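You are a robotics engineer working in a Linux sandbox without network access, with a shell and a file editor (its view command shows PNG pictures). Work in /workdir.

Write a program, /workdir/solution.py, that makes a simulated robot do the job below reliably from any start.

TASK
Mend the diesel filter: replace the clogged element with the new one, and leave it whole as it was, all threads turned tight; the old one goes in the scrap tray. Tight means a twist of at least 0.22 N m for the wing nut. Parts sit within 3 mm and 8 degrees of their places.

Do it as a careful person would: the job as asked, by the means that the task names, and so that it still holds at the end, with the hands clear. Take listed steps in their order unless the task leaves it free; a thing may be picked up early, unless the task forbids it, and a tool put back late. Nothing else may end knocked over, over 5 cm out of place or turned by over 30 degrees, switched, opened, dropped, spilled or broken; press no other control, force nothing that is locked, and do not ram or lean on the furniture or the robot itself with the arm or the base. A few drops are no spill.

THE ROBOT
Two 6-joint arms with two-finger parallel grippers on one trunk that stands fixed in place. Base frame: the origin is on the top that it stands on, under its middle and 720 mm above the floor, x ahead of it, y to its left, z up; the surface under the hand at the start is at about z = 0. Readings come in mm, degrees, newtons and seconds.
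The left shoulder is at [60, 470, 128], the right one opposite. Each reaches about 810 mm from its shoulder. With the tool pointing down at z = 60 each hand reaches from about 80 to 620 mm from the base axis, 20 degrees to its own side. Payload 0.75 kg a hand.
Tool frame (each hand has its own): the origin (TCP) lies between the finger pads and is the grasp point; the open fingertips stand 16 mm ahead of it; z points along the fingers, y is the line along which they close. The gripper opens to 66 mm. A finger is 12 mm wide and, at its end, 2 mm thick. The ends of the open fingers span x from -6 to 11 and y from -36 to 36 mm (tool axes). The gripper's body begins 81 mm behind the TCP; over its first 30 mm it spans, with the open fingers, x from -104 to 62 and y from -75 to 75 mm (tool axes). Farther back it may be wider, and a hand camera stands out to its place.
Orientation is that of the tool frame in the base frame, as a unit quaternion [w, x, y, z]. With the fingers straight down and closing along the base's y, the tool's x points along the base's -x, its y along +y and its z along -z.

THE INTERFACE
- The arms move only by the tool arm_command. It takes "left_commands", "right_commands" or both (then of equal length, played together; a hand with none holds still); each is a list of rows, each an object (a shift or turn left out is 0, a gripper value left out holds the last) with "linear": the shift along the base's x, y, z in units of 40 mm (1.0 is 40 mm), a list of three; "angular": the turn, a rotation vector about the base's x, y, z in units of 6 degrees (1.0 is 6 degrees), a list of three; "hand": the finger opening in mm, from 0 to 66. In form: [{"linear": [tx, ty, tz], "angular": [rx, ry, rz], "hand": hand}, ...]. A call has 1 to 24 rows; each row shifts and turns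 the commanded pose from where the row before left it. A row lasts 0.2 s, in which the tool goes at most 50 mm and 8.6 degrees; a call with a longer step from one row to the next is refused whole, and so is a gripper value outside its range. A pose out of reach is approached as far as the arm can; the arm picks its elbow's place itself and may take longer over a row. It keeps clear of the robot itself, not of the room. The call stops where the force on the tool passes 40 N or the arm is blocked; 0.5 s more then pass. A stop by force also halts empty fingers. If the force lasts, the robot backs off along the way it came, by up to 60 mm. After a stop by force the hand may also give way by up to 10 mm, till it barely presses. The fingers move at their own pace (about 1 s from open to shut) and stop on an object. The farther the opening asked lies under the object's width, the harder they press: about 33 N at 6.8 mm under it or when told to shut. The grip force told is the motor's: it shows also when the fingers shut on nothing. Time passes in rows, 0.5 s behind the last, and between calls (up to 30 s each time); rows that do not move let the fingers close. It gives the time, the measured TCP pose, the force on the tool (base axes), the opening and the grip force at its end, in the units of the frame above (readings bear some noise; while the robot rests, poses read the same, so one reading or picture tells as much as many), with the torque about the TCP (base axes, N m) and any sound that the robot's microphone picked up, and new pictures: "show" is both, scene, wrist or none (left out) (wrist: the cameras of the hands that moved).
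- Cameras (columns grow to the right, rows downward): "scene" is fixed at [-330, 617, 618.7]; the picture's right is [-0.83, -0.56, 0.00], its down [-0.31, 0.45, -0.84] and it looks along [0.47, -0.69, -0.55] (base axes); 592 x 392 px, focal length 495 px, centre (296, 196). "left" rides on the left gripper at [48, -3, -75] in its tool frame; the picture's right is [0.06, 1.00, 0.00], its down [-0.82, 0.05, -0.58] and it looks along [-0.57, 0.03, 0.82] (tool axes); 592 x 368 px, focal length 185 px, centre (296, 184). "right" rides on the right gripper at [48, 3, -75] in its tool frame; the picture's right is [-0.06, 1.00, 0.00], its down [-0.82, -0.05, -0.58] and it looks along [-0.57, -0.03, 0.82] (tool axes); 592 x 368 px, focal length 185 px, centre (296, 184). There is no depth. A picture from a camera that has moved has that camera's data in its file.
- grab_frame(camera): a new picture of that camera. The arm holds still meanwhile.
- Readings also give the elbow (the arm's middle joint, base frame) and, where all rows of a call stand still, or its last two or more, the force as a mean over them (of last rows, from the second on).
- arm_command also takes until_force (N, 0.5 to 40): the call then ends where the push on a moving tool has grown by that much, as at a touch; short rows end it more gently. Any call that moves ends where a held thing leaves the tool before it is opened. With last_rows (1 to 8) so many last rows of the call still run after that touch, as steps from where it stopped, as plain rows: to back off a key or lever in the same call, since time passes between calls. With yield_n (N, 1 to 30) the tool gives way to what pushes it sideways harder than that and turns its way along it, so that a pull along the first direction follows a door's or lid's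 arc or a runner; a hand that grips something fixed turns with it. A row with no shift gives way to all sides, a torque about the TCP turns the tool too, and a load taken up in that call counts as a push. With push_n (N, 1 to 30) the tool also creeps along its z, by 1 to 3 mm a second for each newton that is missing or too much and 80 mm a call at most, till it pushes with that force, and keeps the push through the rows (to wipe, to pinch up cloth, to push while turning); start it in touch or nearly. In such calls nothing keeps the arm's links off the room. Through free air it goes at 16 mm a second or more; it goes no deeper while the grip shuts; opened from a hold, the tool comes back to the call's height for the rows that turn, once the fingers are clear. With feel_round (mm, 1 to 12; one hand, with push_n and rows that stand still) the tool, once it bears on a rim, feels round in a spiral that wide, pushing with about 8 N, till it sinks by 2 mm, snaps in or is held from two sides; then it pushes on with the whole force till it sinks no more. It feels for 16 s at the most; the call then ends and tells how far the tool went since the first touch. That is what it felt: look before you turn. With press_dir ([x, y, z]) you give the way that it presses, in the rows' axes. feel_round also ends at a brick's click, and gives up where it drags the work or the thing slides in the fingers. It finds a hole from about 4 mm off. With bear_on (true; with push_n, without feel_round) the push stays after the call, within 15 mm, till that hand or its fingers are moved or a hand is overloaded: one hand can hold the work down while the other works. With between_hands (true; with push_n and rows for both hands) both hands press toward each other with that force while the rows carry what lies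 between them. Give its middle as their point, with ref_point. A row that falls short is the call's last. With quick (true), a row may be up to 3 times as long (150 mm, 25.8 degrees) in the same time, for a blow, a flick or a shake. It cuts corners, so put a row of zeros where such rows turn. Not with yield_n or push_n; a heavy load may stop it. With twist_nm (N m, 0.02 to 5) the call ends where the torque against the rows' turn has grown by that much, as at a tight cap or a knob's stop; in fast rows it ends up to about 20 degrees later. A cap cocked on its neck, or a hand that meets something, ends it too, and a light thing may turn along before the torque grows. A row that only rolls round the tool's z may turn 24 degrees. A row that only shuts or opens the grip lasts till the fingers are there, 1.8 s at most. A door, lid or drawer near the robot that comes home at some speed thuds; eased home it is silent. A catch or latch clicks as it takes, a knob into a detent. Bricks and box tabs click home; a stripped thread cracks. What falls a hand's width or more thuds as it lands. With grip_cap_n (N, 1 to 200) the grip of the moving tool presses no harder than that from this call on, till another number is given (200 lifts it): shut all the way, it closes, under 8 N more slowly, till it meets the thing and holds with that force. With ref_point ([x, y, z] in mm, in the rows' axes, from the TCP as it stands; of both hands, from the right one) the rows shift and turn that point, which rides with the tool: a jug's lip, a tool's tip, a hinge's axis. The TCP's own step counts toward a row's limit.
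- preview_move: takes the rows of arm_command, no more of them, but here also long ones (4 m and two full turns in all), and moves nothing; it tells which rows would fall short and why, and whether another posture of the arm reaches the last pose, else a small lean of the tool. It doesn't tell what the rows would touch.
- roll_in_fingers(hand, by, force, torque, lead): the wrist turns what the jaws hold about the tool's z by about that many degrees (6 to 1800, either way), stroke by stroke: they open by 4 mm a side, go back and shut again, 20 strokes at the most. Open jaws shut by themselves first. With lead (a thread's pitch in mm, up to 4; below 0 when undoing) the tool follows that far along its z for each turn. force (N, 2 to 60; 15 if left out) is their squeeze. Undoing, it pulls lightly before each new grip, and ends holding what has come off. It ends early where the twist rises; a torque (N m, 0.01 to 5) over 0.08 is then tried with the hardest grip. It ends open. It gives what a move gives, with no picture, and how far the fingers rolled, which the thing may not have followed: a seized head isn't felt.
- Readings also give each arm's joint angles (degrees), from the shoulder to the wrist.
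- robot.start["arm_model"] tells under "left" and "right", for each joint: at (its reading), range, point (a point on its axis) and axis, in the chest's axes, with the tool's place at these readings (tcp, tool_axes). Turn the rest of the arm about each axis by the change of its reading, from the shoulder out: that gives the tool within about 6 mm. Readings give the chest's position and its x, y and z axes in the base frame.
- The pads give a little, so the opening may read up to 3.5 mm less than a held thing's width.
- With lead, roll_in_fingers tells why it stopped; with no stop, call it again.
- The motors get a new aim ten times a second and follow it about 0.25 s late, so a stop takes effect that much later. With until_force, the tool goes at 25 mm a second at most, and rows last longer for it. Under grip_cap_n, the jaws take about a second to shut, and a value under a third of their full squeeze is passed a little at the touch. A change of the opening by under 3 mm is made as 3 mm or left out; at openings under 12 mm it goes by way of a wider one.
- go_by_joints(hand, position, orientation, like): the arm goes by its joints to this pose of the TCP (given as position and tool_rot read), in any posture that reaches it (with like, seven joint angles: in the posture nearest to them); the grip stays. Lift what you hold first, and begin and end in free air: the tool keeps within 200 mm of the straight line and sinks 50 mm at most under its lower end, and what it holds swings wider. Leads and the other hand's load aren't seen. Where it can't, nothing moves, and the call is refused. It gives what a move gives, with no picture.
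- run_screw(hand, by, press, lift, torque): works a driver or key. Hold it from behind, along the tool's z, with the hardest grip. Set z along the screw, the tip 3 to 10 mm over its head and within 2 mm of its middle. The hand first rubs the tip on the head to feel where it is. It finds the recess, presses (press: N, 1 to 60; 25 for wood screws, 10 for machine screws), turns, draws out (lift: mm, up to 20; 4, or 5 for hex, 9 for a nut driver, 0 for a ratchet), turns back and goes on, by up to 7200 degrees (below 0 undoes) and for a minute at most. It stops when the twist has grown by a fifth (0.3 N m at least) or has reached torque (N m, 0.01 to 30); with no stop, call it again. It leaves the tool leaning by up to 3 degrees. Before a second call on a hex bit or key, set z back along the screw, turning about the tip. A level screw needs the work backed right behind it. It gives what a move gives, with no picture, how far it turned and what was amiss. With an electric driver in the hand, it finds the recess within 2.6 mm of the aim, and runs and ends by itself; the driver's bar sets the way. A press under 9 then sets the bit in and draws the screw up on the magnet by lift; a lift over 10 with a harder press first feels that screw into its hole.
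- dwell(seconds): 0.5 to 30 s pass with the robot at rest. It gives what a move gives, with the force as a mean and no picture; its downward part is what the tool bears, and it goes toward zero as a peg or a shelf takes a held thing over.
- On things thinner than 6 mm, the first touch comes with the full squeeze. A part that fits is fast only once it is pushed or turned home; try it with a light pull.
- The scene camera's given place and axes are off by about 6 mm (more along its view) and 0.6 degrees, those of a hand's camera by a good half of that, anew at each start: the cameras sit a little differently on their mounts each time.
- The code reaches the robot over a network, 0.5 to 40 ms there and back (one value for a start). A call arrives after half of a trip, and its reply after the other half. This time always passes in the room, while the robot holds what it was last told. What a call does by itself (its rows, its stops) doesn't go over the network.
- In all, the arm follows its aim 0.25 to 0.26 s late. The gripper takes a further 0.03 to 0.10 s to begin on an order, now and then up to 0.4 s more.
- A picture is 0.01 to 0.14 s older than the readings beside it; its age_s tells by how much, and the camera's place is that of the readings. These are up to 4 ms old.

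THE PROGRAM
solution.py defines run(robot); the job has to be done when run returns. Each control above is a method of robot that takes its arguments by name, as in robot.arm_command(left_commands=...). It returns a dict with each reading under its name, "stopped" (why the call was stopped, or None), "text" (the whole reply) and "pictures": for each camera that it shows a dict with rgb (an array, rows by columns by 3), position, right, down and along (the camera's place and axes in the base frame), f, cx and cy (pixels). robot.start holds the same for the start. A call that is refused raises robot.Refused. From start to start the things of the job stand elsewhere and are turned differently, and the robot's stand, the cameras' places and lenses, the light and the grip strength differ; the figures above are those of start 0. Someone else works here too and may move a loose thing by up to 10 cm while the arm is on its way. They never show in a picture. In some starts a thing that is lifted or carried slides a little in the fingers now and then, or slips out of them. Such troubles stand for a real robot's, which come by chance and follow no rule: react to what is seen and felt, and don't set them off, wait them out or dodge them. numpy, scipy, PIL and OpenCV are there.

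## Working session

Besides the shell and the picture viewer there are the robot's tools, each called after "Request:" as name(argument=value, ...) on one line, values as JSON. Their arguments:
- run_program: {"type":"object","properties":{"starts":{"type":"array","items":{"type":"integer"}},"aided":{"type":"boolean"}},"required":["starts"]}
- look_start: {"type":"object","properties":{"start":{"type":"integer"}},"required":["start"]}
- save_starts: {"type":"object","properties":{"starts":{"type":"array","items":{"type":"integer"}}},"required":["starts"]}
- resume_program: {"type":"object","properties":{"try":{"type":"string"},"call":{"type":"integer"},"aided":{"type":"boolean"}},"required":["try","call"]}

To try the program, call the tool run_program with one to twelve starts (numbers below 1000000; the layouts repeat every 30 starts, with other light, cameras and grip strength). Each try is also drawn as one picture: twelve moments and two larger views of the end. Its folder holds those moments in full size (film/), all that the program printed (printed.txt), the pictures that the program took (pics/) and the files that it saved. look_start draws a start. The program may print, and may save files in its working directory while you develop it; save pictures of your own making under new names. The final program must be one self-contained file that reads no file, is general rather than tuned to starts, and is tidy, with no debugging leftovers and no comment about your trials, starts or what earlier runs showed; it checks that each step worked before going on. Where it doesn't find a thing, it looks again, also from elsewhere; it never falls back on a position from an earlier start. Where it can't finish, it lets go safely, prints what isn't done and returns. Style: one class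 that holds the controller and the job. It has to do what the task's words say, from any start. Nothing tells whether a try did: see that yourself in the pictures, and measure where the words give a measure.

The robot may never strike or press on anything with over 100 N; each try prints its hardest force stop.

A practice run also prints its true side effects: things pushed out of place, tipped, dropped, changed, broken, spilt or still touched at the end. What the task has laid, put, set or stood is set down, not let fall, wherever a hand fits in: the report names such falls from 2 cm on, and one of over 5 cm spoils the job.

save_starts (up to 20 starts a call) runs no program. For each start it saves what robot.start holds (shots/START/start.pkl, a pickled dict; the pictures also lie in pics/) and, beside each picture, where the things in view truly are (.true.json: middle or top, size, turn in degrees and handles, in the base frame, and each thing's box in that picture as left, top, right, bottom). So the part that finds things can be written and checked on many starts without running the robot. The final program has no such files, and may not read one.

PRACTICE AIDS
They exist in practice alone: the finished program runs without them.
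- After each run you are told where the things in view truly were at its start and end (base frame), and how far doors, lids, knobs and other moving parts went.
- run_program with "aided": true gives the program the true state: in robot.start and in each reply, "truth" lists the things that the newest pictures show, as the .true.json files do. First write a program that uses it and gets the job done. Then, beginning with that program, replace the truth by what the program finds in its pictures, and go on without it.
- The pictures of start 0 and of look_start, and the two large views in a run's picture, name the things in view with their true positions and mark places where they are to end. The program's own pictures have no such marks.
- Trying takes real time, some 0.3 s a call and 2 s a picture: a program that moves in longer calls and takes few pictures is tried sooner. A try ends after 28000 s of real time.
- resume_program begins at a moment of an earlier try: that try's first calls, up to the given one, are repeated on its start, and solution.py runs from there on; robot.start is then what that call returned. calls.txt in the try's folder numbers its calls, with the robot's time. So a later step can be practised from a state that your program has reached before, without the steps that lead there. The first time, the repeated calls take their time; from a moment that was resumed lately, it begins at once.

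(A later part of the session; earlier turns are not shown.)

```bash
cd /workdir; cat src/20_motion.py src/30_calib.py
```

```text
    # ------------------------------------------------------------------ motion

    def fine_joints(self, hand):
        """Joint angles as read, sharpened by the finer reading of the tool's pose."""
        joints = self.read_joints(hand, self.now)
        position, rot = self.read_pose(hand, self.now)
        tcp, axes, jacobian = self.forward(hand, joints)
        miss = np.r_[position - tcp, to_vector(rot @ axes.T)]
        return joints + np.linalg.solve(jacobian.T @ jacobian + np.eye(6), jacobian.T @ miss)

    def softness(self, hand, joints):
        """How far each joint sags under its aim, and the half width of its friction band."""
        lever = -self.forward(hand, joints)[2][2]
        return (np.array([0, 0.15 * lever[1] - 0.22, 0.45, 0, 0.12 * lever[4], 0]),
                np.array([0.14, 0.091 * lever[1], 0.39, 0.17, 0.22, 0.17]))

    def guess_aim(self, hand):
        joints = self.fine_joints(hand)
        self.arms[hand].aim = self.forward(hand, joints - self.softness(hand, joints)[0])[:2]

    def take_aim(self, hand):
        """Send the arm by its joints to the aim that it is thought to have, which makes that aim exact."""
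        position, rot = self.arms[hand].aim
        quaternion = np.round(Rotation.from_matrix(rot).as_quat(), 3)
        for shift in ([0, 0, 0], [0, SIDE[hand] * 20, 5]):
            target = np.round(position + shift, 1)
            try:
                reply = self.robot.go_by_joints(hand=hand, position=list(target), orientation=list(np.roll(quaternion, 1)),
                                                like=self.now[hand + '_joint angles'])
            except self.robot.Refused:
                continue
            self.arms[hand].aim = target, Rotation.from_quat(quaternion).as_matrix()
            return self.heed(hand, reply)

    def command(self, hand, aims, opening=None):
        """Lead the arm's aim through the given poses, in steps rounded as the robot rounds them."""
        arm = self.arms[hand]
        for first in range(0, len(aims), 24):
            (position, rot), rows = arm.aim, []
            for after, after_rot in aims[first:first + 24]:
                shift, swing = np.round(after - position, 1), np.round(to_vector(after_rot @ rot.T), 2)
                rows.append({'linear': list(shift / 40), 'angular': list(swing / 6)})
                position, rot = position + shift, from_vector(swing) @ rot
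            if opening is not None and first == 0:
                rows[0]['hand'] = float(opening)
            try:
                reply = self.robot.arm_command(**{hand + '_commands': rows})
            except self.robot.Refused as refusal:
                self.guess_aim(hand)
                raise Mishap('a move was refused: %s' % refusal)
            arm.aim = position, rot
            self.heed(hand, reply)

    def heed(self, hand, reply):
        """Take in the readings after a move; a stop, a shortfall or a change in the grip is a mishap."""
        arm, fault, self.now = self.arms[hand], reply['stopped'], reply
        if fault:
            for each in SIDE:
                self.arms[each].aim = self.read_pose(each, reply)
        elif any('out of reach' in reading for reading in reply):
            fault = 'out of reach'
            self.guess_aim(hand)
        if arm.load is not None and abs(self.width(hand) - arm.load.held_width) > 3:
            self.now, part = self.robot.dwell(seconds=1), arm.load
            part.held_width = self.width(hand)
            if part.held_width > 1.5:
                raise Mishap('the %s has shifted in the fingers' % part.name)
            part.foot, arm.load = np.r_[self.pose(hand)[0][:2], 0], None
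            raise Mishap('the %s has left the fingers' % part.name)
        if fault:
            raise Mishap('the %s arm did not get there: %s' % (hand, fault))

    def wait(self, hand, opening=None):
        self.command(hand, [self.arms[hand].aim], opening)

    def width(self, hand):
        return self.now[hand + '_gripper_width']

    def set_fingers(self, hand, opening):
        """Open the fingers, or shut them with 0, and wait until they stand."""
        self.wait(hand, opening=opening)
        for _ in range(4):
            if (abs(self.width(hand) - opening) < 3) if opening else (self.now[hand + '_gripper_force'] > 15):
                return
            self.wait(hand)

    def follow(self, hand, poses, onward=False, opening=None):
        """Take the tool through true poses, leading each joint by its sag and its friction.

        Onward, it goes on from where the last path should have ended, without minding the readings.
        """
        arm = self.arms[hand]
        if onward:
            joints, lead = arm.planned
        else:
            joints = self.fine_joints(hand)
            sag, band = self.softness(hand, joints)
            aimed = self.inverse(hand, *arm.aim, joints)
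            lead = np.zeros(6) if aimed is None else np.clip(aimed + sag - joints, -1.3 * band, 1.3 * band)
        aims = []
        for position, rot in poses:
            true = self.inverse(hand, position, rot, joints + arm.errors[:6])
            if true is None:
                raise Trouble('the %s hand cannot reach %s' % (hand, np.round(position)))
            step = true - arm.errors[:6] - joints
            joints = joints + step
            sag, band = self.softness(hand, joints)
            lead = lead + np.clip(np.abs(step) / 0.06, 0, 1) * (np.sign(step) * band - lead)
            aims.append(self.forward(hand, joints - sag + lead)[:2])
        arm.goal, arm.planned = poses[-1], (joints, lead)
        self.command(hand, aims, opening)

    def line(self, hand, start, end, step=25.0):
        """Poses along the straight way between two poses, within the wrist's roll."""
        (yaw, swing), (end_yaw, end_swing) = self.yaw_and_swing(hand, *start), self.yaw_and_swing(hand, *end)
        angle = abs(end_yaw - yaw) + np.linalg.norm(end_swing - swing)
        count = int(np.ceil(max(np.linalg.norm(end[0] - start[0]) / step, angle / 7, 1e-6)))
        return [(start[0] + share * (end[0] - start[0]),
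                 turn('z', yaw + share * (end_yaw - yaw)) @ from_vector(swing + share * (end_swing - swing)) @ DOWN)
                for share in np.arange(1, count + 1) / count]

    def move(self, hand, position, rot, step=25.0):
        self.follow(hand, self.line(hand, self.pose(hand), (np.asarray(position, float), rot), step))

    def glide(self, hand, shift, step=3.0):
        """Shift the tool onward from its last goal."""
        position, rot = self.arms[hand].goal
        self.follow(hand, self.line(hand, (position, rot), (position + shift, rot), step), onward=True)

    def poise(self, hand, position, rot, drop=8.0, within=0.4):
        """Come down onto a pose from just above it, and again with a bias until it is met closely."""
        bias = np.zeros(3)
        for attempt in range(5):
            self.move(hand, position + bias + drop * UP, rot, step=4.0 if attempt else 15.0)
            self.move(hand, position + bias, rot, step=drop / 3)
            miss = self.pose(hand)[0] - position
            if np.linalg.norm(miss[:2]) < within * (1 + attempt / 4) and abs(miss[2]) < 2.5:
                break
            bias -= 0.7 * miss

    def sink(self, hand, z, stride=1.0):
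        """Lower the tool onward to height z, or until it rests on something; tells whether it rests."""
        shortfalls = [0.0]
        while self.pose(hand)[0][2] > z + 0.4:
            height = self.pose(hand)[0][2]
            depth = min(stride, max(height - z, 0.7))
            self.glide(hand, -depth * UP, step=max(1.0, stride / 5))
            shortfalls.append(depth - height + self.pose(hand)[0][2])
            shortfall, push = np.cumsum(shortfalls[:-9:-1]).max() - 0.08 * stride, self.now[hand + '_force'][2]
            if shortfall > 6 or shortfall > 3.5 and push > 4.5 or shortfall > 1 and push > 7:
                return True
        return False

    def rise(self, hand, z, step=10.0):
        """Straight up, over the last goal, to height z; gently at first."""
        position, rot = self.pose(hand)[0], self.arms[hand].goal[1]
        heights = np.r_[position[2] + np.array([1.5, 4, 8]), np.arange(position[2] + 8 + step, z, step)]
        if z > position[2] + 1:
            self.follow(hand, [(np.r_[position[:2], height], rot) for height in np.r_[heights[heights < z], z]])

    def roll(self, hand, angle, climb=0.0):
        """Turn only the wrist's last joint; above 0 it is counterclockwise seen from above."""
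        position, rot = self.arms[hand].aim
        count = int(np.ceil(abs(angle) / 15))
        self.command(hand, [(position + share * climb * UP, rot @ turn('z', -share * angle))
                            for share in np.arange(1, count + 1) / count])
        self.arms[hand].goal = self.pose(hand)

    def look(self, hand):
        """A fresh view from a hand's camera, once the arm has come to rest."""
        self.wait(hand)
        picture = self.robot.grab_frame(camera=hand)
        return self.make_view(hand, {**self.now, **picture})

    # ------------------------------------------------------------------ pictures and calibration

    def make_view(self, hand, reply):
        picture = reply['pictures'][hand]
        view = Record(hand=hand, rgb=np.asarray(picture['rgb'], np.uint8), f=float(picture['f']),
                      centre=np.array([picture['cx'], picture['cy']], float) - 0.5,
                      read_position=np.array(picture['position'], float),
                      read_rot=nearest_rotation(np.array([picture[k] for k in ('right', 'down', 'along')]).T),
                      joints=self.read_joints(hand, reply), read_tool=self.read_pose(hand, reply),
                      width=float(reply[hand + '_gripper_width']), features=None, tints={})
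        self.place_view(view)
        return view

    def place_view(self, view):
        """Give a view its true camera and tool poses by the present calibration."""
        errors = self.arms[view.hand].errors
        position, rot = self.to_true(view.hand, view.joints, view.read_position, view.read_rot)
        view.position, view.rot = position + rot @ errors[6:9], rot @ from_vector(errors[9:])
        view.tcp, view.tool_rot = self.to_true(view.hand, view.joints, *view.read_tool)

    @staticmethod
    def project(view, points):
        local = (np.asarray(points, float) - view.position) @ view.rot
        return view.f * local[..., :2] / np.maximum(local[..., 2:], 1e-3) + view.centre

    @staticmethod
    def rays(view, pixels):
        flat = (np.asarray(pixels, float) - view.centre) / view.f
        return np.concatenate([flat, np.ones(flat.shape[:-1] + (1,))], -1) @ view.rot.T

    def on_level(self, view, pixels, z):
        rays = self.rays(view, pixels)
        return view.position + rays * ((z - view.position[2]) / rays[..., 2:])

    @staticmethod
    def plan_to_picture(view, corner, scale, z):
        """Homography from a plan (columns along x, rows along y, at height z) to the picture."""
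        lens = np.array([[view.f, 0, view.centre[0]], [0, view.f, view.centre[1]], [0, 0, 1]])
        origin = np.array([corner[0], corner[1], z]) - view.position
        return lens @ view.rot.T @ np.column_stack([[scale, 0, 0], [0, scale, 0], origin])

    def plan(self, view, image, corner, scale, size, z):
        """An image of the view redrawn as seen from straight above, at height z."""
        return cv2.warpPerspective(image, self.plan_to_picture(view, corner, scale, z), tuple(size),
                                   flags=cv2.INTER_LINEAR | cv2.WARP_INVERSE_MAP)

    def clear_of_fingers(self, view):
        """Mask of the picture that the hand's own fingers do not cover."""
        height, width = view.rgb.shape[:2]
        mask = np.full((height, width), 255, np.uint8)
        mask[:2], mask[:, :2], mask[:, -2:] = 0, 0, 0
        for side in (-1, 1):
            finger = np.array([(11, 0, 18), (-6, 0, 18), (-22, 0, -50), (-10, 90, -62), (20, 90, -50), (22, 28, -35)], float)
            finger[:, 1] = side * (finger[:, 1] + view.width / 2 - 1)
            cv2.fillPoly(mask, [np.int32(self.project(view, view.tcp + finger @ view.tool_rot.T))], 0)
        mask[height - 50:] = 0
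        return mask

    def table_features(self, view):
        """Marks of the table's pattern: their pixels and their descriptors, taken from a plan view."""
        scale, size = 1.25, (520, 520)
        corner = self.on_level(view, view.centre - [0, 80], 0)[:2] - scale * np.array(size) / 2
        grey = cv2.cvtColor(view.rgb, cv2.COLOR_RGB2GRAY)
        to_picture = self.plan_to_picture(view, corner, scale, 0)
        flat = cv2.warpPerspective(grey, to_picture, size, flags=cv2.INTER_CUBIC | cv2.WARP_INVERSE_MAP)
        mask = cv2.erode(self.plan(view, self.clear_of_fingers(view), corner, scale, size, 0), np.ones((7, 7)))
        marks, descriptors = cv2.SIFT_create(1500, contrastThreshold=0.008).detectAndCompute(flat, mask)
        if len(marks) < 20:
            return None
        spots = np.array([mark.pt for mark in marks])
        return Record(xy=spots * scale + corner, pixels=cv2.perspectiveTransform(spots[None], to_picture)[0],
                      descriptors=descriptors)

    def match_views(self, a, b):
        """Pixel pairs of table marks that both views show."""
        first, second = a.features, b.features
        found = cv2.BFMatcher().knnMatch(first.descriptors, second.descriptors, k=2)
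        pairs = np.array([(m.queryIdx, m.trainIdx) for m, other in found if m.distance < 0.75 * other.distance])
        if len(pairs) >= 15:
            pairs = pairs[np.linalg.norm(first.xy[pairs[:, 0]] - second.xy[pairs[:, 1]], axis=1) < 110]
        if len(pairs) < 15:
            return None
        _, good = cv2.findHomography(first.xy[pairs[:, 0]], second.xy[pairs[:, 1]], cv2.RANSAC, 1.5)
        pairs = pairs[good[:, 0] > 0]
        return (a, b, first.pixels[pairs[:, 0]], second.pixels[pairs[:, 1]]) if len(pairs) >= 15 else None

    def add_to_survey(self, view):
        view.features = self.table_features(view)
        if view.features is not None:
            self.matches += [m for m in (self.match_views(other, view) for other in self.survey) if m]
            self.survey.append(view)

    def view_jacobian(self, view):
        """How the camera's position and axes (mm, radians) follow its arm's twelve errors."""
        tcp, _, jacobian = self.forward(view.hand, view.joints + self.arms[view.hand].errors[:6])
        out = np.zeros((6, 12))
        out[3:, :6] = np.radians(jacobian[3:])
        out[:3, :6] = jacobian[:3] + np.cross(out[3:, :6].T, view.position - tcp).T
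        out[:3, 6:9], out[3:, 9:] = view.rot, np.radians(view.rot)
        return out

    def transfer(self, a, b, pixels_a, pixels_b):
        """Miss in view b of table points seen in view a, and its Jacobian by both camera poses."""
        ground = self.on_level(a, pixels_a, 0)
        from_a, from_b = ground - a.position, ground - b.position
        local = from_b @ b.rot
        lens = np.zeros((len(local), 2, 3))
        lens[:, 0, 0] = lens[:, 1, 1] = b.f / local[:, 2]
        lens[:, :, 2] = -b.f * local[:, :2] / local[:, 2:] ** 2
        lens = lens @ b.rot.T
        slide = lens @ (np.eye(3) - (from_a / from_a[:, 2:])[:, :, None] * UP)
        jacobian = np.concatenate([slide, -slide @ skew(from_a), -lens, lens @ skew(from_b)], 2)
        return self.project(b, ground) - pixels_b, jacobian

    def calibrate(self):
        """Fit both arms' joint offsets and camera mounts so that all views agree on a flat table."""
        hands = list(self.arms)
        index = {id(view): i for i, view in enumerate(self.survey)}
        count = len(self.survey)
        spread = np.r_[np.tile([0.7, 0.7, 0.7, 3, 3, 3, 3, 3, 4, 0.4, 0.4, 0.4], 2),
                       np.tile([0.15] * 3 + [0.0004] * 3, count)]
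        state = np.r_[self.arms[hands[0]].errors, self.arms[hands[1]].errors, np.zeros(6 * count)]
        for round_ in range(24):
            chain = np.zeros((6 * count, len(state)))
            chain[:, 24:] = np.eye(6 * count)
            for i, view in enumerate(self.survey):
                self.place_view(view)
                own = state[24 + 6 * i:30 + 6 * i]
                view.position, view.rot = view.position + own[:3], from_vector(np.degrees(own[3:])) @ view.rot
                first = 12 * hands.index(view.hand)
                chain[6 * i:6 * i + 6, first:first + 12] = self.view_jacobian(view)
            normal, slope, misses = np.zeros((6 * count, 6 * count)), np.zeros(6 * count), []
            for a, b, pixels_a, pixels_b in self.matches:
                miss, jacobian = self.transfer(a, b, pixels_a, pixels_b)
                size = np.linalg.norm(miss, axis=1)
                weight = 1 / (1 + (size / max(0.4, 30 * 0.7 ** round_)) ** 2) / 0.5
                rows = (jacobian * weight[:, None, None]).reshape(-1, 12)
                slots = np.r_[6 * index[id(a)] + np.arange(6), 6 * index[id(b)] + np.arange(6)]
                normal[np.ix_(slots, slots)] += rows.T @ rows
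                slope[slots] += rows.T @ (miss * weight[:, None]).ravel()
                misses.append(size)
            state -= np.linalg.solve(chain.T @ normal @ chain + np.diag(spread ** -2),
                                     chain.T @ slope + state * spread ** -2)
            for i, hand in enumerate(hands):
                self.arms[hand].errors = state[12 * i:12 * i + 12].copy()
        for view in self.survey:
            self.place_view(view)
        return float(np.median(np.concatenate(misses)))
```

```bash
cd /workdir; cat src/40_fit.py src/50_find.py
```

```text
    # ------------------------------------------------------------------ fitting outlines

    def ring(self, view, centre, radius, axis=UP, span=(0, 180), count=36):
        """Points of a circle and points just outside them; span counts from the side facing the camera."""
        near = view.position - centre
        near = near - axis * (near @ axis)
        near = near / np.linalg.norm(near)
        angles = np.radians(np.linspace(span[0], span[1], count + 1)[1::2])
        angles = np.r_[angles, -angles][:, None]
        outward = np.cos(angles) * near + np.sin(angles) * np.cross(axis, near)
        return centre + radius * outward, np.cross(axis, outward), outward

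    def flanks(self, view, centre, radius, low, high, axis=UP, count=12):
        """Points of the two side outlines of a cylinder, from low to high along its axis."""
        near = view.position - centre
        near = near - axis * (near @ axis)
        angle = np.arccos(min(0.99, radius / np.linalg.norm(near))) * np.repeat([1, -1], count)[:, None]
        near = near / np.linalg.norm(near)
        outward = np.cos(angle) * near + np.sin(angle) * np.cross(axis, near)
        points = centre + radius * outward + np.tile(np.linspace(low, high, count), 2)[:, None] * axis
        return points, np.tile(axis, (2 * count, 1)), outward

    @staticmethod
    def sample(image, pixels):
        pixels = np.asarray(pixels, np.float32)
        return cv2.remap(image, pixels[..., 0], pixels[..., 1], cv2.INTER_LINEAR, borderMode=cv2.BORDER_REPLICATE)

    def find_edges(self, view, image, contour, reach, mask):
        """For each contour point the nearest strong edge across it: pixel, normal, strength, and if it is in view.

        A one-channel image has to fall from inside to outside; in a colour image any change counts.
        """
        points, along, outward = contour
        pixels = self.project(view, points)
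        normals = (self.project(view, points + 0.1 * along) - pixels)[:, ::-1] * [1, -1]
        normals /= np.linalg.norm(normals, axis=1, keepdims=True) + 1e-12
        normals *= np.sign(np.sum(normals * (self.project(view, points + 0.1 * outward) - pixels), 1))[:, None]
        offsets = np.arange(-reach - 1, reach + 1.01, 0.25)
        lines = pixels[:, None] + offsets[:, None] * normals[:, None]
        sideways = normals[:, None, ::-1] * [0.7, -0.7]
        values = sum(self.sample(image, lines + k * sideways) for k in (-1, 0, 1)) / 3
        fall = values[:, :-6] - values[:, 6:]
        fall = np.maximum(fall, 0) if fall.ndim == 2 else np.linalg.norm(fall, axis=2)
        offsets = offsets[3:-3]
        best = np.clip(np.argmax(fall * np.exp(-0.5 * (offsets / reach) ** 2), 1), 1, len(offsets) - 2)
        rows = np.arange(len(best))
        for _ in range(3):
            best = np.clip(best + np.sign(fall[rows, best + 1] - fall[rows, best - 1]).astype(int)
                           * (np.maximum(fall[rows, best + 1], fall[rows, best - 1]) > fall[rows, best]),
                           1, len(offsets) - 2)
        before, peak, after = fall[rows, best - 1], fall[rows, best], fall[rows, best + 1]
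        shift = offsets[best] + 0.25 * np.clip(0.5 * (after - before) / (2 * peak - before - after + 1e-9), -1, 1)
        height, width = image.shape[:2]
        seen = (pixels > 2).all(1) & (pixels < [width - 3, height - 3]).all(1) & (self.sample(mask, pixels[None])[0] > 200)
        return pixels + shift[:, None] * normals, normals, peak * seen * (peak >= np.maximum(before, after)), seen

    def fit_outline(self, views, outline, guess, spread, reaches=(4, 3, 2)):
        """Fit the numbers of a model to edges in the views.

        outline(view, numbers) lists (image, contour) pairs. Gives the numbers and the share of the
        visible contour that lies on an edge.
        """
        guess, spread = np.array(guess, float), np.array(spread, float)
        numbers, share = guess.copy(), 0.0
        for reach in reaches:
            edges = [self.find_edges(view, image, contour, reach, self.clear_of_fingers(view))
                     for view in views for image, contour in outline(view, numbers)]
            targets, normals, strength, seen = (np.concatenate(part) for part in zip(*edges))
            if np.count_nonzero(strength) < 8:
                return guess, 0.0
            weight = np.minimum(1, strength / np.percentile(strength[strength > 0], 60))

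            def misses(trial):
                pixels = [self.project(view, contour[0]) for view in views for _, contour in outline(view, trial)]
                return np.sum((np.concatenate(pixels) - targets) * normals, 1)

            slopes = np.column_stack([(misses(numbers + 0.01 * step) - misses(numbers)) / 0.01
                                      for step in np.diag(spread)])
            miss, step = misses(numbers), np.zeros(len(guess))
            for scale in np.geomspace(reach, max(0.5, reach / 5), 8):
                trust = (weight / (1 + ((miss + slopes @ step) / scale) ** 2) / 0.5) ** 2
                step = -np.linalg.solve(slopes.T * trust @ slopes + np.eye(len(guess)),
                                        slopes.T * trust @ miss + (numbers - guess) / spread)
            numbers = numbers + step * spread
            hits = (np.abs(miss + slopes @ step) < 1) & (strength > FAINT)
            share = hits.sum() / max(seen.sum(), 0.6 * len(seen) / len(views))
        return numbers, share

    def stack(self, views, image_of, corner, scale, size, z):
        """Mean of the views' images, each redrawn from above at height z, and how many show each spot."""
        total, count = 0, 0
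        for view in views:
            seen = self.plan(view, self.clear_of_fingers(view), corner, scale, size, z) > 250
            flat = self.plan(view, image_of(view), corner, scale, size, z)
            total = total + flat * (seen if flat.ndim == 2 else seen[..., None])
            count = count + seen
        return total / np.maximum(count if np.ndim(total) == 2 else count[..., None], 1), count

    def edge_field(self, views, corner, scale, size, z):
        """The direction of the edges that the views agree on at height z, as doubled angles in a plan."""
        total, count = 0, 0
        for view in views:
            seen = cv2.erode(self.plan(view, self.clear_of_fingers(view), corner, scale, size, z), np.ones((3, 3))) > 250
            flat = cv2.GaussianBlur(self.plan(view, np.sqrt(self.colour(view)), corner, scale, size, z), (0, 0), 0.7)
            slope = cv2.Sobel(flat, -1, 1, 0) + 1j * cv2.Sobel(flat, -1, 0, 1)
            total = total + seen * (slope ** 2).sum(2) / ((np.abs(slope) ** 2).sum(2) + 0.07 * scale ** 2)
            count = count + seen
        return total / (np.maximum(count, 1) + 0.5 * (len(views) > 3))

    @staticmethod
    def match_shape(field, points, normals):
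        """For each spot of an edge field, how well the edges around it follow a shape (in cells, radians)."""
        half = int(np.abs(points).max()) + 2
        kernel = np.zeros((2 * half + 1, 2 * half + 1), np.complex64)
        columns, rows = np.round(points).astype(int).T + half
        np.add.at(kernel, (rows, columns), np.exp(2j * normals) / len(points))
        return sum(cv2.filter2D(take(field).astype(np.float32), -1, take(kernel).copy()) for take in (np.real, np.imag))

    def match_circle(self, field, radius):
        angles = np.linspace(0, 2 * np.pi, 180, endpoint=False)
        return self.match_shape(field, radius * np.column_stack([np.cos(angles), np.sin(angles)]), angles)

    @staticmethod
    def disc_mean(image, radius):
        half = int(np.ceil(radius))
        disc = np.float32(np.hypot(*np.mgrid[-half:half + 1, -half:half + 1]) <= radius)
        return cv2.filter2D(np.float32(image), -1, disc / disc.sum())

    @staticmethod
    def peak(score, corner, scale):
        return corner + scale * np.array(np.unravel_index(score.argmax(), score.shape)[::-1]), float(score.max())

    # ------------------------------------------------------------------ colours

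    def colour(self, view):
        """The view's picture with the camera's colour cast taken out and the table at about 1."""
        if 'colour' not in view.tints:
            view.tints['colour'] = view.rgb.astype(np.float32) / self.white[view.hand].astype(np.float32)
        return view.tints['colour']

    def tint(self, view, name):
        """How much of a tint each pixel has; it is linear in the colours, so its edges lie true."""
        if name not in view.tints:
            view.tints[name] = self.colour(view) @ np.float32(TINTS[name])
        return view.tints[name]

    def purity(self, view, name):
        """From 0 to 1, how surely each pixel has a tint, whatever its brightness."""
        if name == 'brass':
            red, green, blue = np.moveaxis(self.colour(view) + 0.06, 2, 0)
            return np.clip(2.35 - 3 * blue / np.minimum(red, green), 0, 1) * np.clip(3.7 - 2.2 * red / green, 0, 1)
        return np.clip(self.tint(view, name) / (self.tint(view, 'light') + 0.12) - 0.25, 0, 1)

    def set_white(self, hand):
        """The table's colour in a hand's pictures."""
        pixels = np.concatenate([self.sample(view.rgb, view.features.pixels[None])[0]
                                 for view in self.survey if view.hand == hand]).astype(float)
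        level = np.median(pixels.mean(1))
        bright = pixels[(pixels.mean(1) > 0.7 * level) & (pixels.max(1) < 250)]
        self.white[hand] = level * np.median(bright / bright.mean(1, keepdims=True), 0)

    # ------------------------------------------------------------------ finding the things

    def outline(self, part, view, foot, axis=UP):
        """The edges that a part shows with its foot at a point, each with the image that has them."""
        def ring(z, radius, span, count=16):
            return self.ring(view, foot + z * axis, radius, axis, span, count)

        colour = self.colour(view)
        if part.name == 'washer':
            copper = self.tint(view, 'copper')
            return [(copper, ring(3, 11.9, (80, 180))), (copper, ring(0, 11.9, (0, 80))),
                    (-copper, ring(3, 4.8, (0, 80), 8))]
        if part.name == 'wing nut':
            return [(colour, ring(10, 7.9, (115, 180), 10)), (colour, ring(0, 7.9, (0, 60), 10)),
                    (colour, ring(10, 7.9, (0, 60), 6)), (colour, ring(10, 4.7, (0, 180), 16))]
        if part.name == 'cover':
            green = self.tint(view, 'green')
            return [(green, ring(0, 28.9, (0, 55), 20)), (green, self.flanks(view, foot, 28.9, 8, 70, axis)),
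                    (green, ring(84, 26.2, (130, 180), 8)), (colour, ring(84, 26, (0, 75))),
                    (colour, ring(94, 9, (0, 70), 8)), (colour, ring(94, 4.5, (0, 180), 10))]
        if part.name == 'spring':
            return [(colour, ring(18.5, 8.1, (90, 180))), (colour, ring(0.5, 8.1, (0, 70), 10)),
                    (colour, self.flanks(view, foot, 8.2, 2, 17, axis, 8))]
        return [(colour, ring(60, 22.4, (70, 180), 24)), (colour, ring(60, 5.3, (0, 180))),
                (colour, ring(0, 22.4, (0, 50)))]

    def likeness(self, part, views, corner, scale, size, ground):
        """Plan of how much each spot looks like the part standing upright on a level."""
        circles, tint, (top, radius) = {
            'washer': ([(3, 11.9, 0.4), (3, 4.8, 0.25)], 'copper', (3, 11)),
            'wing nut': ([(10, 7.9, 0.3), (10, 4.7, 0.35)], 'brass', (10, 8)),
            'cover': ([(84, 25, 0.2), (94, 9, 0.1)], 'green', (84, 25)),
            'spring': ([(19, 8.0, 0.5), (19, 6.2, 0.5)], None, (0, 0)),
        }.get(part.name, ([(60, 22.3, 0.7), (60, 5.3, 0.3)], None, (0, 0)))
        fields = {z: self.edge_field(views, corner, scale, size, ground + z) for z in {z for z, _, _ in circles}}
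        score = sum(share * self.match_circle(fields[z], r / scale) for z, r, share in circles)
        if tint:
            tinted = self.stack(views, lambda view: self.purity(view, tint), corner, scale, size, ground + top)[0]
            score += (1 - sum(share for _, _, share in circles)) * self.disc_mean(tinted, radius / scale)
        return score

    def spot_part(self, part, views, around, reach):
        """The likeliest place of an upright part near a point, and its likeness."""
        scale = 0.7 if part.height < 50 else 1.4
        half = int((reach + part.radius + 5) / scale)
        corner, size = around[:2] - scale * half, (2 * half + 1, 2 * half + 1)
        score = self.likeness(part, views, corner, scale, size, around[2])
        spots = corner + scale * np.dstack(np.meshgrid(np.arange(size[0]), np.arange(size[1])))
        score[np.linalg.norm(spots - around[:2], axis=2) > reach] = 0
        if reach > 30:
            score[self.taken(spots, part)] = 0
        spot, likeness = self.peak(score, corner, scale)
        return np.r_[spot, around[2]], likeness

    def fit_part(self, part, views, foot, rise=0.01):
        """The foot of an upright part, from a guess within a millimetre or two across and the given rise."""
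        return self.fit_outline(views, lambda view, foot: self.outline(part, view, foot), foot, [2, 2, rise], (3, 2, 2))[0]

    def fit_held(self, view, part):
        """Foot and axis, in the tool's frame, of the part in the fingers, and the share of its edges seen."""
        def held(numbers):
            swing = turn('y', numbers[3])
            return numbers[:3] + swing @ part.held_foot, swing @ part.held_axis

        def outline(_, numbers):
            foot, axis = held(numbers)
            return self.outline(part, view, view.tcp + view.tool_rot @ foot, view.tool_rot @ axis)

        numbers, share = self.fit_outline([view], outline, np.zeros(4), [1.5, 0.3, 0.7, 1.5], (5, 3, 2))
        return (*held(numbers), share)

    def fit_stud(self, views, guess):
        """The stud's place, from the inner edge of the cup's rim, and the share of that edge seen."""
        def rim(view, xy):
            return [(-self.tint(view, 'light'), self.ring(view, np.r_[xy, 46], 30.1, span=(0, 85), count=40))]

        return self.fit_outline(views, rim, guess, [3, 3], (3, 2, 2))

    def spot_filter(self, views, around, reach):
        """The stud's likeliest place near a point, by the green cover or else by the cup's rim, and its likeness."""
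        scale, half = 2.0, int(reach / 2 + 20)
        corner, size = around - scale * half, (2 * half + 1, 2 * half + 1)
        if self.parts['cover'].mounted:
            green = [self.stack(views, lambda view: self.purity(view, 'green'), corner, scale, size, z)[0] for z in (60, 90, 120)]
            score = self.disc_mean(np.mean(green, 0), 13)
        else:
            field = self.edge_field(views, corner, scale, size, 46)
            score = self.match_circle(field, 30.1 / scale) + self.match_circle(field, 34 / scale)
        spot, likeness = self.peak(score, corner, scale)
        stud, share = max((self.fit_stud(views, spot + 3 * offset) for offset in SPIRAL), key=lambda fit: fit[1])
        return (stud if share > 0.3 else spot), likeness

    def spot_tray(self, views, corner, size):
        """Middle and yaw of the scrap tray, from its rim and its floor, and its likeness."""
        scale = 2.5
        levels = [(self.edge_field(views, corner, scale, [int(side / scale) for side in size], z), half)
                  for z, half in ((35, (72.5, 57.5)), (3, (70.5, 55.5)))]
        along, one = np.linspace(-0.85, 0.85, 60), np.ones(60)
        points = np.concatenate([np.column_stack(side) for side in ((along, one), (along, -one), (one, along), (-one, along))])
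        normals = np.repeat([np.pi / 2, np.pi / 2, 0, 0], 60)
        found = []
        for yaw in range(0, 180, 3):
            score = sum(self.match_shape(field, points * half @ turn('z', yaw)[:2, :2].T / scale, normals + np.radians(yaw))
                        for field, half in levels)
            found.append((*self.peak(score / 2, corner, scale), yaw))
        middle, likeness, yaw = max(found, key=lambda entry: entry[1])
        return Record(middle=middle, yaw=yaw), likeness

    def wing_direction(self, views, foot):
        """Heading of the wings of the nut that stands upright with its foot at a point, and how clearly."""
        headings = np.radians(np.arange(180.0))
        along = np.stack([np.cos(headings), np.sin(headings), 0 * headings], 1)
        spots = np.array([(side * r, z) for side in (-1, 1) for r, z in ((13, 13), (16, 16), (19, 18), (20, 20))])
        points = foot + along[:, None] * spots[:, :1] + UP * spots[:, 1:]
        brass = np.mean([self.sample(self.purity(view, 'brass'), self.project(view, points)) for view in views], 0)
        score = np.sqrt(brass[:, :4].mean(1) * brass[:, 4:].mean(1))
        swing = np.sum(np.maximum(0, score - 0.7 * score.max() - 0.3 * score.min()) * np.exp(2j * headings))
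        return np.degrees(np.angle(swing)) / 2, score.max() - score.min()
```

```bash
cd /workdir; cat src/55_plan.py; cat dev/log.py dev/mk.sh dev/show.sh dev/ed.py dev/off.py
```

```text
    # ------------------------------------------------------------------ room for the hands and the parts

    def agreement(self, corner, scale, size, z):
        """Plan of how well views from different places agree that the surface lies at height z."""
        patterns, scores = [], []
        for view in self.survey:
            seen = cv2.erode(self.plan(view, self.clear_of_fingers(view), corner, scale, size, z), np.ones((7, 7))) > 250
            flat = np.log(self.plan(view, cv2.GaussianBlur(self.tint(view, 'light'), (0, 0), 0.7), corner, scale, size, z) + 0.08)
            pattern = cv2.GaussianBlur(flat, (0, 0), 0.8) - cv2.GaussianBlur(flat, (0, 0), 2.5)
            pattern /= np.sqrt(cv2.GaussianBlur(pattern ** 2, (0, 0), 2.5) + 2e-5)
            energy = cv2.GaussianBlur(pattern ** 2, (0, 0), 5)
            scores += [cv2.GaussianBlur(pattern * seen * other, (0, 0), 5) / np.sqrt(energy * other_energy + 1e-4)
                       for position, other, other_energy in patterns if np.linalg.norm(position - view.position) > 60]
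            patterns.append((view.position, pattern * seen, energy))
        return np.sort(scores, 0)[-2:].mean(0)

    def in_tray(self, spots, margin):
        return (np.abs((spots - self.tray.middle) @ turn('z', self.tray.yaw)[:2, :2]) + margin < [75, 60]).all(-1)

    def map_ground(self):
        """Map how far each spot is from anything but bare table, and how tall unknown things may be."""
        corner, scale, size = np.array([-160.0, -420.0]), 2.0, (300, 420)
        table, raised = (self.agreement(corner, scale, size, z) for z in (0, 9))
        spots = corner + scale * np.dstack(np.meshgrid(np.arange(size[0]), np.arange(size[1])))
        in_tray = self.in_tray(spots, -5)
        wood = self.stack(self.survey, lambda view: self.purity(view, 'wood'), corner, scale, size, 9)[0]
        board = self.disc_mean(self.disc_mean(wood > 0.5, 10) > 0.8, 12) > 0.01
        bare = (self.disc_mean((table > 0.55) & (table > raised), 7) > 0.5) & ~in_tray & ~board
        low = bare | in_tray | board | (raised > 0.6)
        for middle, radius, _ in self.obstacles():
            low |= np.linalg.norm(spots - middle, axis=2) < radius + 25
        self.ground = Record(corner=corner, scale=scale, spots=spots,
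                             room=scale * cv2.distanceTransform(np.pad(np.uint8(bare), 1), cv2.DIST_L2, 5)[1:-1, 1:-1],
                             tall=np.minimum(280, 2 * scale * cv2.distanceTransform(np.uint8(~low), cv2.DIST_L2, 5)))

    def obstacles(self, but=None):
        """Upright cylinders, as middle, radius and top, round the feet of the mast and the arms, and the things."""
        things = [(np.zeros(2), 50, 90), (self.stud, 32, 160), (self.stud, 80, 40)]
        things += [(arm.points[1, :2], radius, top) for arm in self.arms.values() for radius, top in ((105, 70), (65, 200))]
        return things + [(part.foot[:2], part.radius, part.foot[2] + part.height) for part in self.parts.values()
                         if part.foot is not None and not part.mounted and part is not but]

    def taken(self, spots, part):
        """Mask of the spots that belong to something other than this part, and so cannot show it."""
        taken = self.sample(self.ground.tall, (spots - self.ground.corner) / self.ground.scale) > 40
        for middle, radius, top in self.obstacles(part):
            taken |= (np.linalg.norm(spots - middle, axis=2) < radius) & (top != 40)
        return taken

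    @staticmethod
    def hull(opening):
        """Points round the fingers, the camera and the body of a gripper, in its tool frame."""
        fingers = [(x * (8 + 0.2 * back), y * (opening / 2 + 3 + 0.4 * back), 16 - back)
                   for back in (0, 25, 50, 75) for x in (-1, 1) for y in (-1, 1)]
        camera = [(x, y, -62) for x in (25, 70) for y in (-25, 0, 25)]
        body = [(x, y, -81) for x in (-104, -62, -20, 20, 62) for y in (-75, -38, 0, 38, 75) if abs(x) < 30 or abs(y) < 50]
        return np.array(fingers + camera + body + [(-150, y, -110) for y in (-35, 0, 35)])

    def clearance(self, position, rot, part=None):
        """Least room, up to 40 mm, that a hand at a pose has from everything but the part it is after."""
        points = position + self.hull(part.opening if part else 66) @ rot.T
        x, y, z = points.T
        tall = self.sample(self.ground.tall, (points[None, :, :2] - self.ground.corner) / self.ground.scale)[0]
        room = min(40.0, np.min(np.where(tall > 15, (z - tall) / 2, 40)), np.hypot(x - np.clip(x, -MAST_LEAN * z, 0), y).min() - 24)
        for middle, radius, top in self.obstacles(part):
            room = min(room, np.maximum(np.linalg.norm(points[:, :2] - middle, axis=1) - radius, 2 * (z - top)).min())
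        return room

    def route(self, hand, end):
        """Poses on the way to a pose: straight, or through the free room in front of the shoulder if that is safer."""
        start, load = self.pose(hand), self.arms[hand].load
        ways = [self.line(hand, start, end)]
        for rot in (start[1], end[1]):
            via = np.array([170, SIDE[hand] * 220, end[0][2]]), rot
            ways.append(self.line(hand, start, via) + self.line(hand, via, end))
        return max(ways, key=lambda way: min([25] + [self.clearance(*pose, load) for pose in way]) + 4 * (way is ways[0]))

    def homeward(self, hand, position):
        """Level direction from a place to the free room in front of a hand's shoulder."""
        way = np.array([200, SIDE[hand] * 250]) - position[:2]
        return way / max(15, np.linalg.norm(way))

    def best_yaw(self, hand, part, foot, lean, only=None):
        """The yaw, of all or of those given, at which a hand best takes a part at a place, and its cost."""
        position, heading = foot + part.grip * UP, self.heading(hand, foot)
        offsets = np.arange(-150, 151, 15) if only is None else wrap(np.array(only) - heading)
        over_stud = np.r_[self.stud, TRAVEL], pointing_down(self.heading(hand, self.stud), lean)

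        def cost(offset):
            rot = pointing_down(heading + offset, lean)
            over = np.r_[foot[:2], self.carry_height(part)]
            way = [(position, rot)] + self.line(hand, over_stud, (over, rot), 1000)[::-4]
            strain = max(0, self.stretch(hand, over, rot) - WRIST_REACH) + max(0, abs(offset) - 160)
            return 4 * (40 - min(self.clearance(*pose, part) for pose in way)) + 0.15 * abs(offset) + 20 * strain

        costs = [cost(offset) for offset in offsets]
        return heading + offsets[np.argmin(costs)], min(costs)

    def parking_spot(self, hand, part, lean):
        """A spot of bare table, with room all round, where a hand can stand a part: cost, foot and yaw."""
        spots, room = self.ground.spots[::6, ::6].reshape(-1, 2), self.ground.room[::6, ::6].ravel()
        for middle, radius, top in self.obstacles(part):
            wide = 45 if max(top, part.height) > 50 and top < 100 else 15
            room = np.minimum(room, np.linalg.norm(spots - middle, axis=1) - radius - wide)
        if part.height > 50:
            room = np.minimum(room, np.linalg.norm(spots - self.tray.middle, axis=1) - 75)
        reach = np.linalg.norm(spots - self.arms[hand].points[1, :2], axis=1)
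        costs = (0.4 * np.linalg.norm(spots - self.stud, axis=1) + 3 * np.maximum(0, 55 - room) + 12 * np.maximum(0, 36 - room)
                 + 3 * np.maximum(0, 230 - reach) + np.maximum(0, reach - 400) + np.maximum(0, 60 - spots[:, 0]))
        costs[(room < 22) | (reach < 180) | (reach > 490)] = np.inf
        found = []
        while len(found) < 8 and np.isfinite(costs.min()):
            foot = np.r_[spots[costs.argmin()], 0]
            yaw, cost = self.best_yaw(hand, part, foot, lean)
            found.append((costs.min() + cost, foot, yaw))
            costs[np.linalg.norm(spots - foot[:2], axis=1) < 20] = np.inf
        return min(found, key=lambda entry: entry[0], default=(np.inf, None, None))

    @staticmethod
    def carry_height(part):
        """Height of the TCP at which a held part clears the stud."""
        return max(TRAVEL, STUD_TOP + 12 + part.grip)

import sys, pickle, traceback, time
np.set_printoptions(precision=2, suppress=True, linewidth=200)
LOG = open('out.txt', 'w')
def P(*a): print(*a, file=LOG, flush=True)
def short(a):
    if isinstance(a, Record): return getattr(a, 'name', 'view' if hasattr(a, 'rgb') else str(a.__dict__))
    if isinstance(a, np.ndarray): return 'R' if a.shape == (3, 3) else str(a)
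    if isinstance(a, (float, np.floating)): return '%.2f' % a
    if isinstance(a, (list, tuple)): return '(' + ', '.join(short(b) for b in a[:6]) + ')'
    return str(a)
_print = print
def print(*a, **kw):
    _print(*a, **kw)
    if 'file' not in kw:
        P('PRINT', *a)
        if str(a[0]).startswith('Stopped'): P(traceback.format_exc())
class Counted:
    def __init__(s, r): s.r = r; s.start = r.start; s.Refused = r.Refused; s.n = 0; s.truth = None; s.trace = []
    def __getattr__(s, k):
        f = getattr(s.r, k)
        def g(**kw):
            s.n += 1; t0 = time.time(); o = f(**kw)
            s.trace.append(dict({a: b for a, b in o.items() if a not in ('pictures', 'text', 'truth')}, n=s.n, tool=k, real=time.time() - t0, rows=len(kw.get('left_commands') or kw.get('right_commands') or []), aims={h: a.aim for h, a in s.job.arms.items()}, stack=list(s.job.names)))
            if o.get('truth'): s.truth = o['truth']
            extra = [l for l in o['text'].split('\n') if ': ' not in l[:45] or 'sound' in l or 'heard' in l]
            extra = [l for l in extra if l.strip() and 'joints allow' not in l and l != 'taken' and 'picture' not in l and '.png' not in l]
            if extra: P('      !! call', s.n, extra)
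            return o
        return g
class Dev(FilterJob):
    depth = 0
    def look(s, hand):
        s.robot.truth = None
        v = FilterJob.look(s, hand); load = s.arms[hand].load
        v.truth = {t['name']: t for t in s.robot.truth or []}; v.call = s.robot.n; v.stack = list(s.names); v.stud = s.stud
        v.load = load and (load.name, load.held_foot.copy(), load.held_axis.copy()); v.feet = {p.name: (None if p.foot is None else p.foot.copy(), p.mounted) for p in s.parts.values()}
        s.views.append(v)
        if load:
            t = v.truth.get({'washer': 'copper washer', 'cover': 'filter cover', 'old element': 'clogged element'}.get(load.name, load.name)) or next((t for n, t in v.truth.items() if load.name.split()[0] in n), None)
            if t and 'foot_top_z' in t: P(' ' * 2 * s.depth + 'HELD %s thought %.1f true %.1f tilt %s' % (load.name, s.held_point(hand)[2], t['foot_top_z'][0], t['tilt']))
        if s.stud is not None:
            P(' ' * 2 * s.depth + 'view %d call %d tcp' % (len(s.views) - 1, s.robot.n), v.tcp, '|', '; '.join('%s %s y%d t%d' % (n.split()[-1] if 'element' not in n else n[:3], [int(a) for a in t['centre']], t['yaw'], t['tilt']) for n, t in v.truth.items() if 'centre' in t and any(k in n for k in ('filter head', 'element', 'cover', 'washer', 'wing', 'spring'))))
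        return v
    def recover(s, part):
        return FilterJob.recover(s, part)
    def twist(s, hand):
        t = FilterJob.twist(s, hand); q = s.fine_joints(hand); a = s.inverse(hand, *s.arms[hand].aim, q)
        P(' ' * 2 * s.depth + 'twist %.2f lag %.2f yaw %.1f w %.1f' % (t, (q - a)[5], s.yaw(hand), s.width(hand)), s.now[hand + '_ft_torque'][2]); return t
    def snapshot(s, name):
        d = {k: v for k, v in s.__dict__.items() if k not in ('robot', 'views', 'survey', 'matches', 'now')}
        s.snaps[name] = pickle.dumps({k: v for k, v in d.items() if k != 'snaps' and (k != 'ground')})
def logged(name):
    f = getattr(Dev, name)
    def g(s, *a, **kw):
        pad = ' ' * 2 * s.depth; big = name in BIG
        if big: P(pad + '> %s %s [call %d, %.0f s]' % (name, short(a), s.robot.n, s.now['time_s'])); s.depth += 1; s.names.append(name + short(a))
        if name in SNAP: s.snapshot(s.robot.n)
        n0 = s.robot.n
        try: r = f(s, *a, **kw)
        finally:
            if big: s.depth -= 1; s.names.pop()
        tail = ''
        if a and isinstance(a[0], str) and a[0] in SIDE and not big:
            h = a[0]; p = s.pose(h)[0]; tail = '| n%d at %s F %s w %.1f g %.0f' % (s.robot.n - n0, p, s.now[h + '_force'], s.width(h), s.now[h + '_gripper_force'])
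            if name == 'poise': tail += ' miss %s' % (p - a[1])
        if not big or r is not None and name != 'look_round': P(pad + '%s %s -> %s %s' % (name, short([b for b in a if not isinstance(b, list)]) if not big else '', short(r), tail))
        return r
    setattr(Dev, name, g)
BIG = 'survey_table find_things strip scrap mount unscrew_nut start_nut tighten_nut fetch find_tip slide_home fasten set_down take_off grasp grip_nut recover search inspect look_round withdraw find_tray empty_hand right_up'.split()
SNAP = 'strip scrap mount fasten'.split()
for n in BIG + 'poise sink shut_on let_go fit_held fit_stud fit_part spot_part spot_tray spot_filter wing_direction nut_is_free plan_parking turn_nut'.split():
    if hasattr(FilterJob, n): logged(n)
def finish(j):
    for v in j.views + j.survey:
        v.tints = {}
        if v.features: v.features.descriptors = None
    d = {k: v for k, v in j.__dict__.items() if k != 'robot'}; d['start'] = j.robot.start; d['trace'] = j.robot.trace
    pickle.dump(d, open('state.pkl', 'wb'))
def run(robot):
    j = Dev(Counted(robot)); j.views = []; j.names = []; j.snaps = {}; j.robot.job = j
    try: j.run()
    except Exception: P(traceback.format_exc()); print(traceback.format_exc()[-300:])
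    P('END', j.robot.n, j.now['time_s'])
    finish(j)
#!/bin/bash
# usage: mk.sh experiment.py
cd /workdir; cat src/[0-9]*.py > solution.py; echo >> solution.py; cat "$@" >> solution.py; python3 -m py_compile solution.py
#!/bin/bash
# show.sh run from-pattern [width]
awk -v pat="$2" '$0 ~ pat {on=1} on' /workdir/runs/$1/out.txt | cut -c1-${3:-170} | sed -E 's/ +/ /g; s/ \]/]/g; s/\[ /[/g; s/-> None//'
def sub(p, a, b, n=1):
    s=open(p).read(); assert s.count(a)>=1, (p,a); open(p,'w').write(s.replace(a,b) if n==0 else s.replace(a,b,n))
def between(p, a, b, new):
    s=open(p).read(); i=s.index(a); k=s.index(b,i) if b else len(s); open(p,'w').write(s[:i]+new+s[k:])
H,I,K,M,C,F,N,P,J=['/workdir/src/'+n for n in '00_head.py 05_init.py 10_kin.py 20_motion.py 30_calib.py 40_fit.py 50_find.py 55_plan.py 60_job.py'.split()]
L='/workdir/dev/log.py'
import sys,glob,pickle,time; sys.path.insert(0,'/workdir/dev')
from vis import tile,save,circle
def source(parts=None):
    fs=sorted(glob.glob('/workdir/src/[0-9]*.py'))
    return ''.join(open(f).read() for f in fs)
exec(compile(source(),'src','exec'))
np.set_printoptions(precision=2, suppress=True, linewidth=170)
def offline(start):
    j=FilterJob.__new__(FilterJob); j.robot=Record(start=start); j.now=start
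    j.arms={h:j.arm_model(h) for h in SIDE}; j.survey=[]; j.matches=[]; j.white={}
    return j
def overlay(j,v,lines,s=2,crop=None,col=(255,0,255),pts=None):
    im=cv2.resize(v.rgb,None,fx=s,fy=s,interpolation=cv2.INTER_CUBIC)
    for L in lines:
        u=(j.project(v,L)+0.5)*s-0.5
        if np.abs(u).max()<1e5: cv2.polylines(im,[np.round(u*16).astype(np.int32)],False,col,1,cv2.LINE_AA,4)
    if pts is not None:
        for p in pts: cv2.circle(im,tuple(np.round(((np.array(p)+.5)*s-.5)*16).astype(int)),16,(0,255,255),-1,cv2.LINE_AA,4)
    if crop is not None:
        c,r=crop; u=((j.project(v,c)+.5)*s).astype(int); r=int(r*s)
        im=cv2.copyMakeBorder(im,r,r,r,r,cv2.BORDER_CONSTANT); u=np.clip(u,0,[im.shape[1]-2*r,im.shape[0]-2*r]); im=im[u[1]:u[1]+2*r,u[0]:u[0]+2*r]
    return im
def scatter(x,y,c=None,size=(300,240),yr=None,title='',mark=None):
    x=np.asarray(x,float); y=np.asarray(y,float); im=np.full((size[1],size[0],3),255,np.uint8)
    xr=(x.min(),x.max()+1e-9); yr=yr or (y.min(),y.max()+1e-9)
    f=lambda a,b:(int(10+(a-xr[0])/(xr[1]-xr[0])*(size[0]-20)),int(size[1]-10-(b-yr[0])/(yr[1]-yr[0])*(size[1]-20)))
    cv2.line(im,f(xr[0],0),f(xr[1],0),(180,180,180))
    for i in range(len(x)): cv2.circle(im,f(x[i],y[i]),2,c[i] if c is not None else (0,0,0),-1 if mark is None or mark[i] else 1)
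    cv2.putText(im,'%s x%.1f..%.1f y%.1f..%.1f'%(title,*xr,*yr),(3,10),0,0.35,(0,0,0)); cv2.rectangle(im,(0,0),(size[0]-1,size[1]-1),(0,0,0))
    return im
def load(path):
    d=pickle.load(open(path,'rb')); j=FilterJob.__new__(FilterJob); j.robot=Record(start=d.pop('start')); j.__dict__.update(d); return j
def grid(im,corner,scale,step=20):
    im=np.ascontiguousarray(im.astype(np.uint8))
    for x in range(int(np.ceil(corner[0]/step))*step,int(corner[0]+im.shape[1]*scale),step):
        u=int((x-corner[0])/scale); cv2.line(im,(u,0),(u,6),(255,255,0)); cv2.putText(im,str(x),(u-10,16),0,0.3,(255,255,0))
    for y in range(int(np.ceil(corner[1]/step))*step,int(corner[1]+im.shape[0]*scale),step):
        u=int((y-corner[1])/scale); cv2.line(im,(0,u),(6,u),(255,255,0)); cv2.putText(im,str(y),(8,u+3),0,0.3,(255,255,0))
    return im
import os
SURV={int(d.split('start')[1]):d+'/state.pkl' for d in glob.glob('/workdir/runs/03[123]_start*') if os.path.exists(d+'/state.pkl')}
def mosaic(j,corner,sc,size,z=0,views=None):
    import warnings; L=[]
    for v in views or j.survey:
        seen=j.plan(v,j.clear_of_fingers(v),corner,sc,size,z)>250
        f=j.plan(v,v.rgb,corner,sc,size,z).astype(np.float32); f[~seen]=np.nan; L.append(f)
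    with warnings.catch_warnings():
        warnings.simplefilter('ignore'); return np.nan_to_num(np.nanmedian(np.array(L),0)).astype(np.uint8)
_load=load
def load(path):
    j=_load(path)
    for v in list(j.survey)+list(getattr(j,'views',[]))+list(getattr(j,'vs',[])): v.tints={}
    if not hasattr(j,'parts'):
        j.parts={n:Record(name=n,foot=None,mounted=n!='new element',hand=None,yaw=0.0,**z) for n,z in PARTS.items()}; j.active=None
    return j
```

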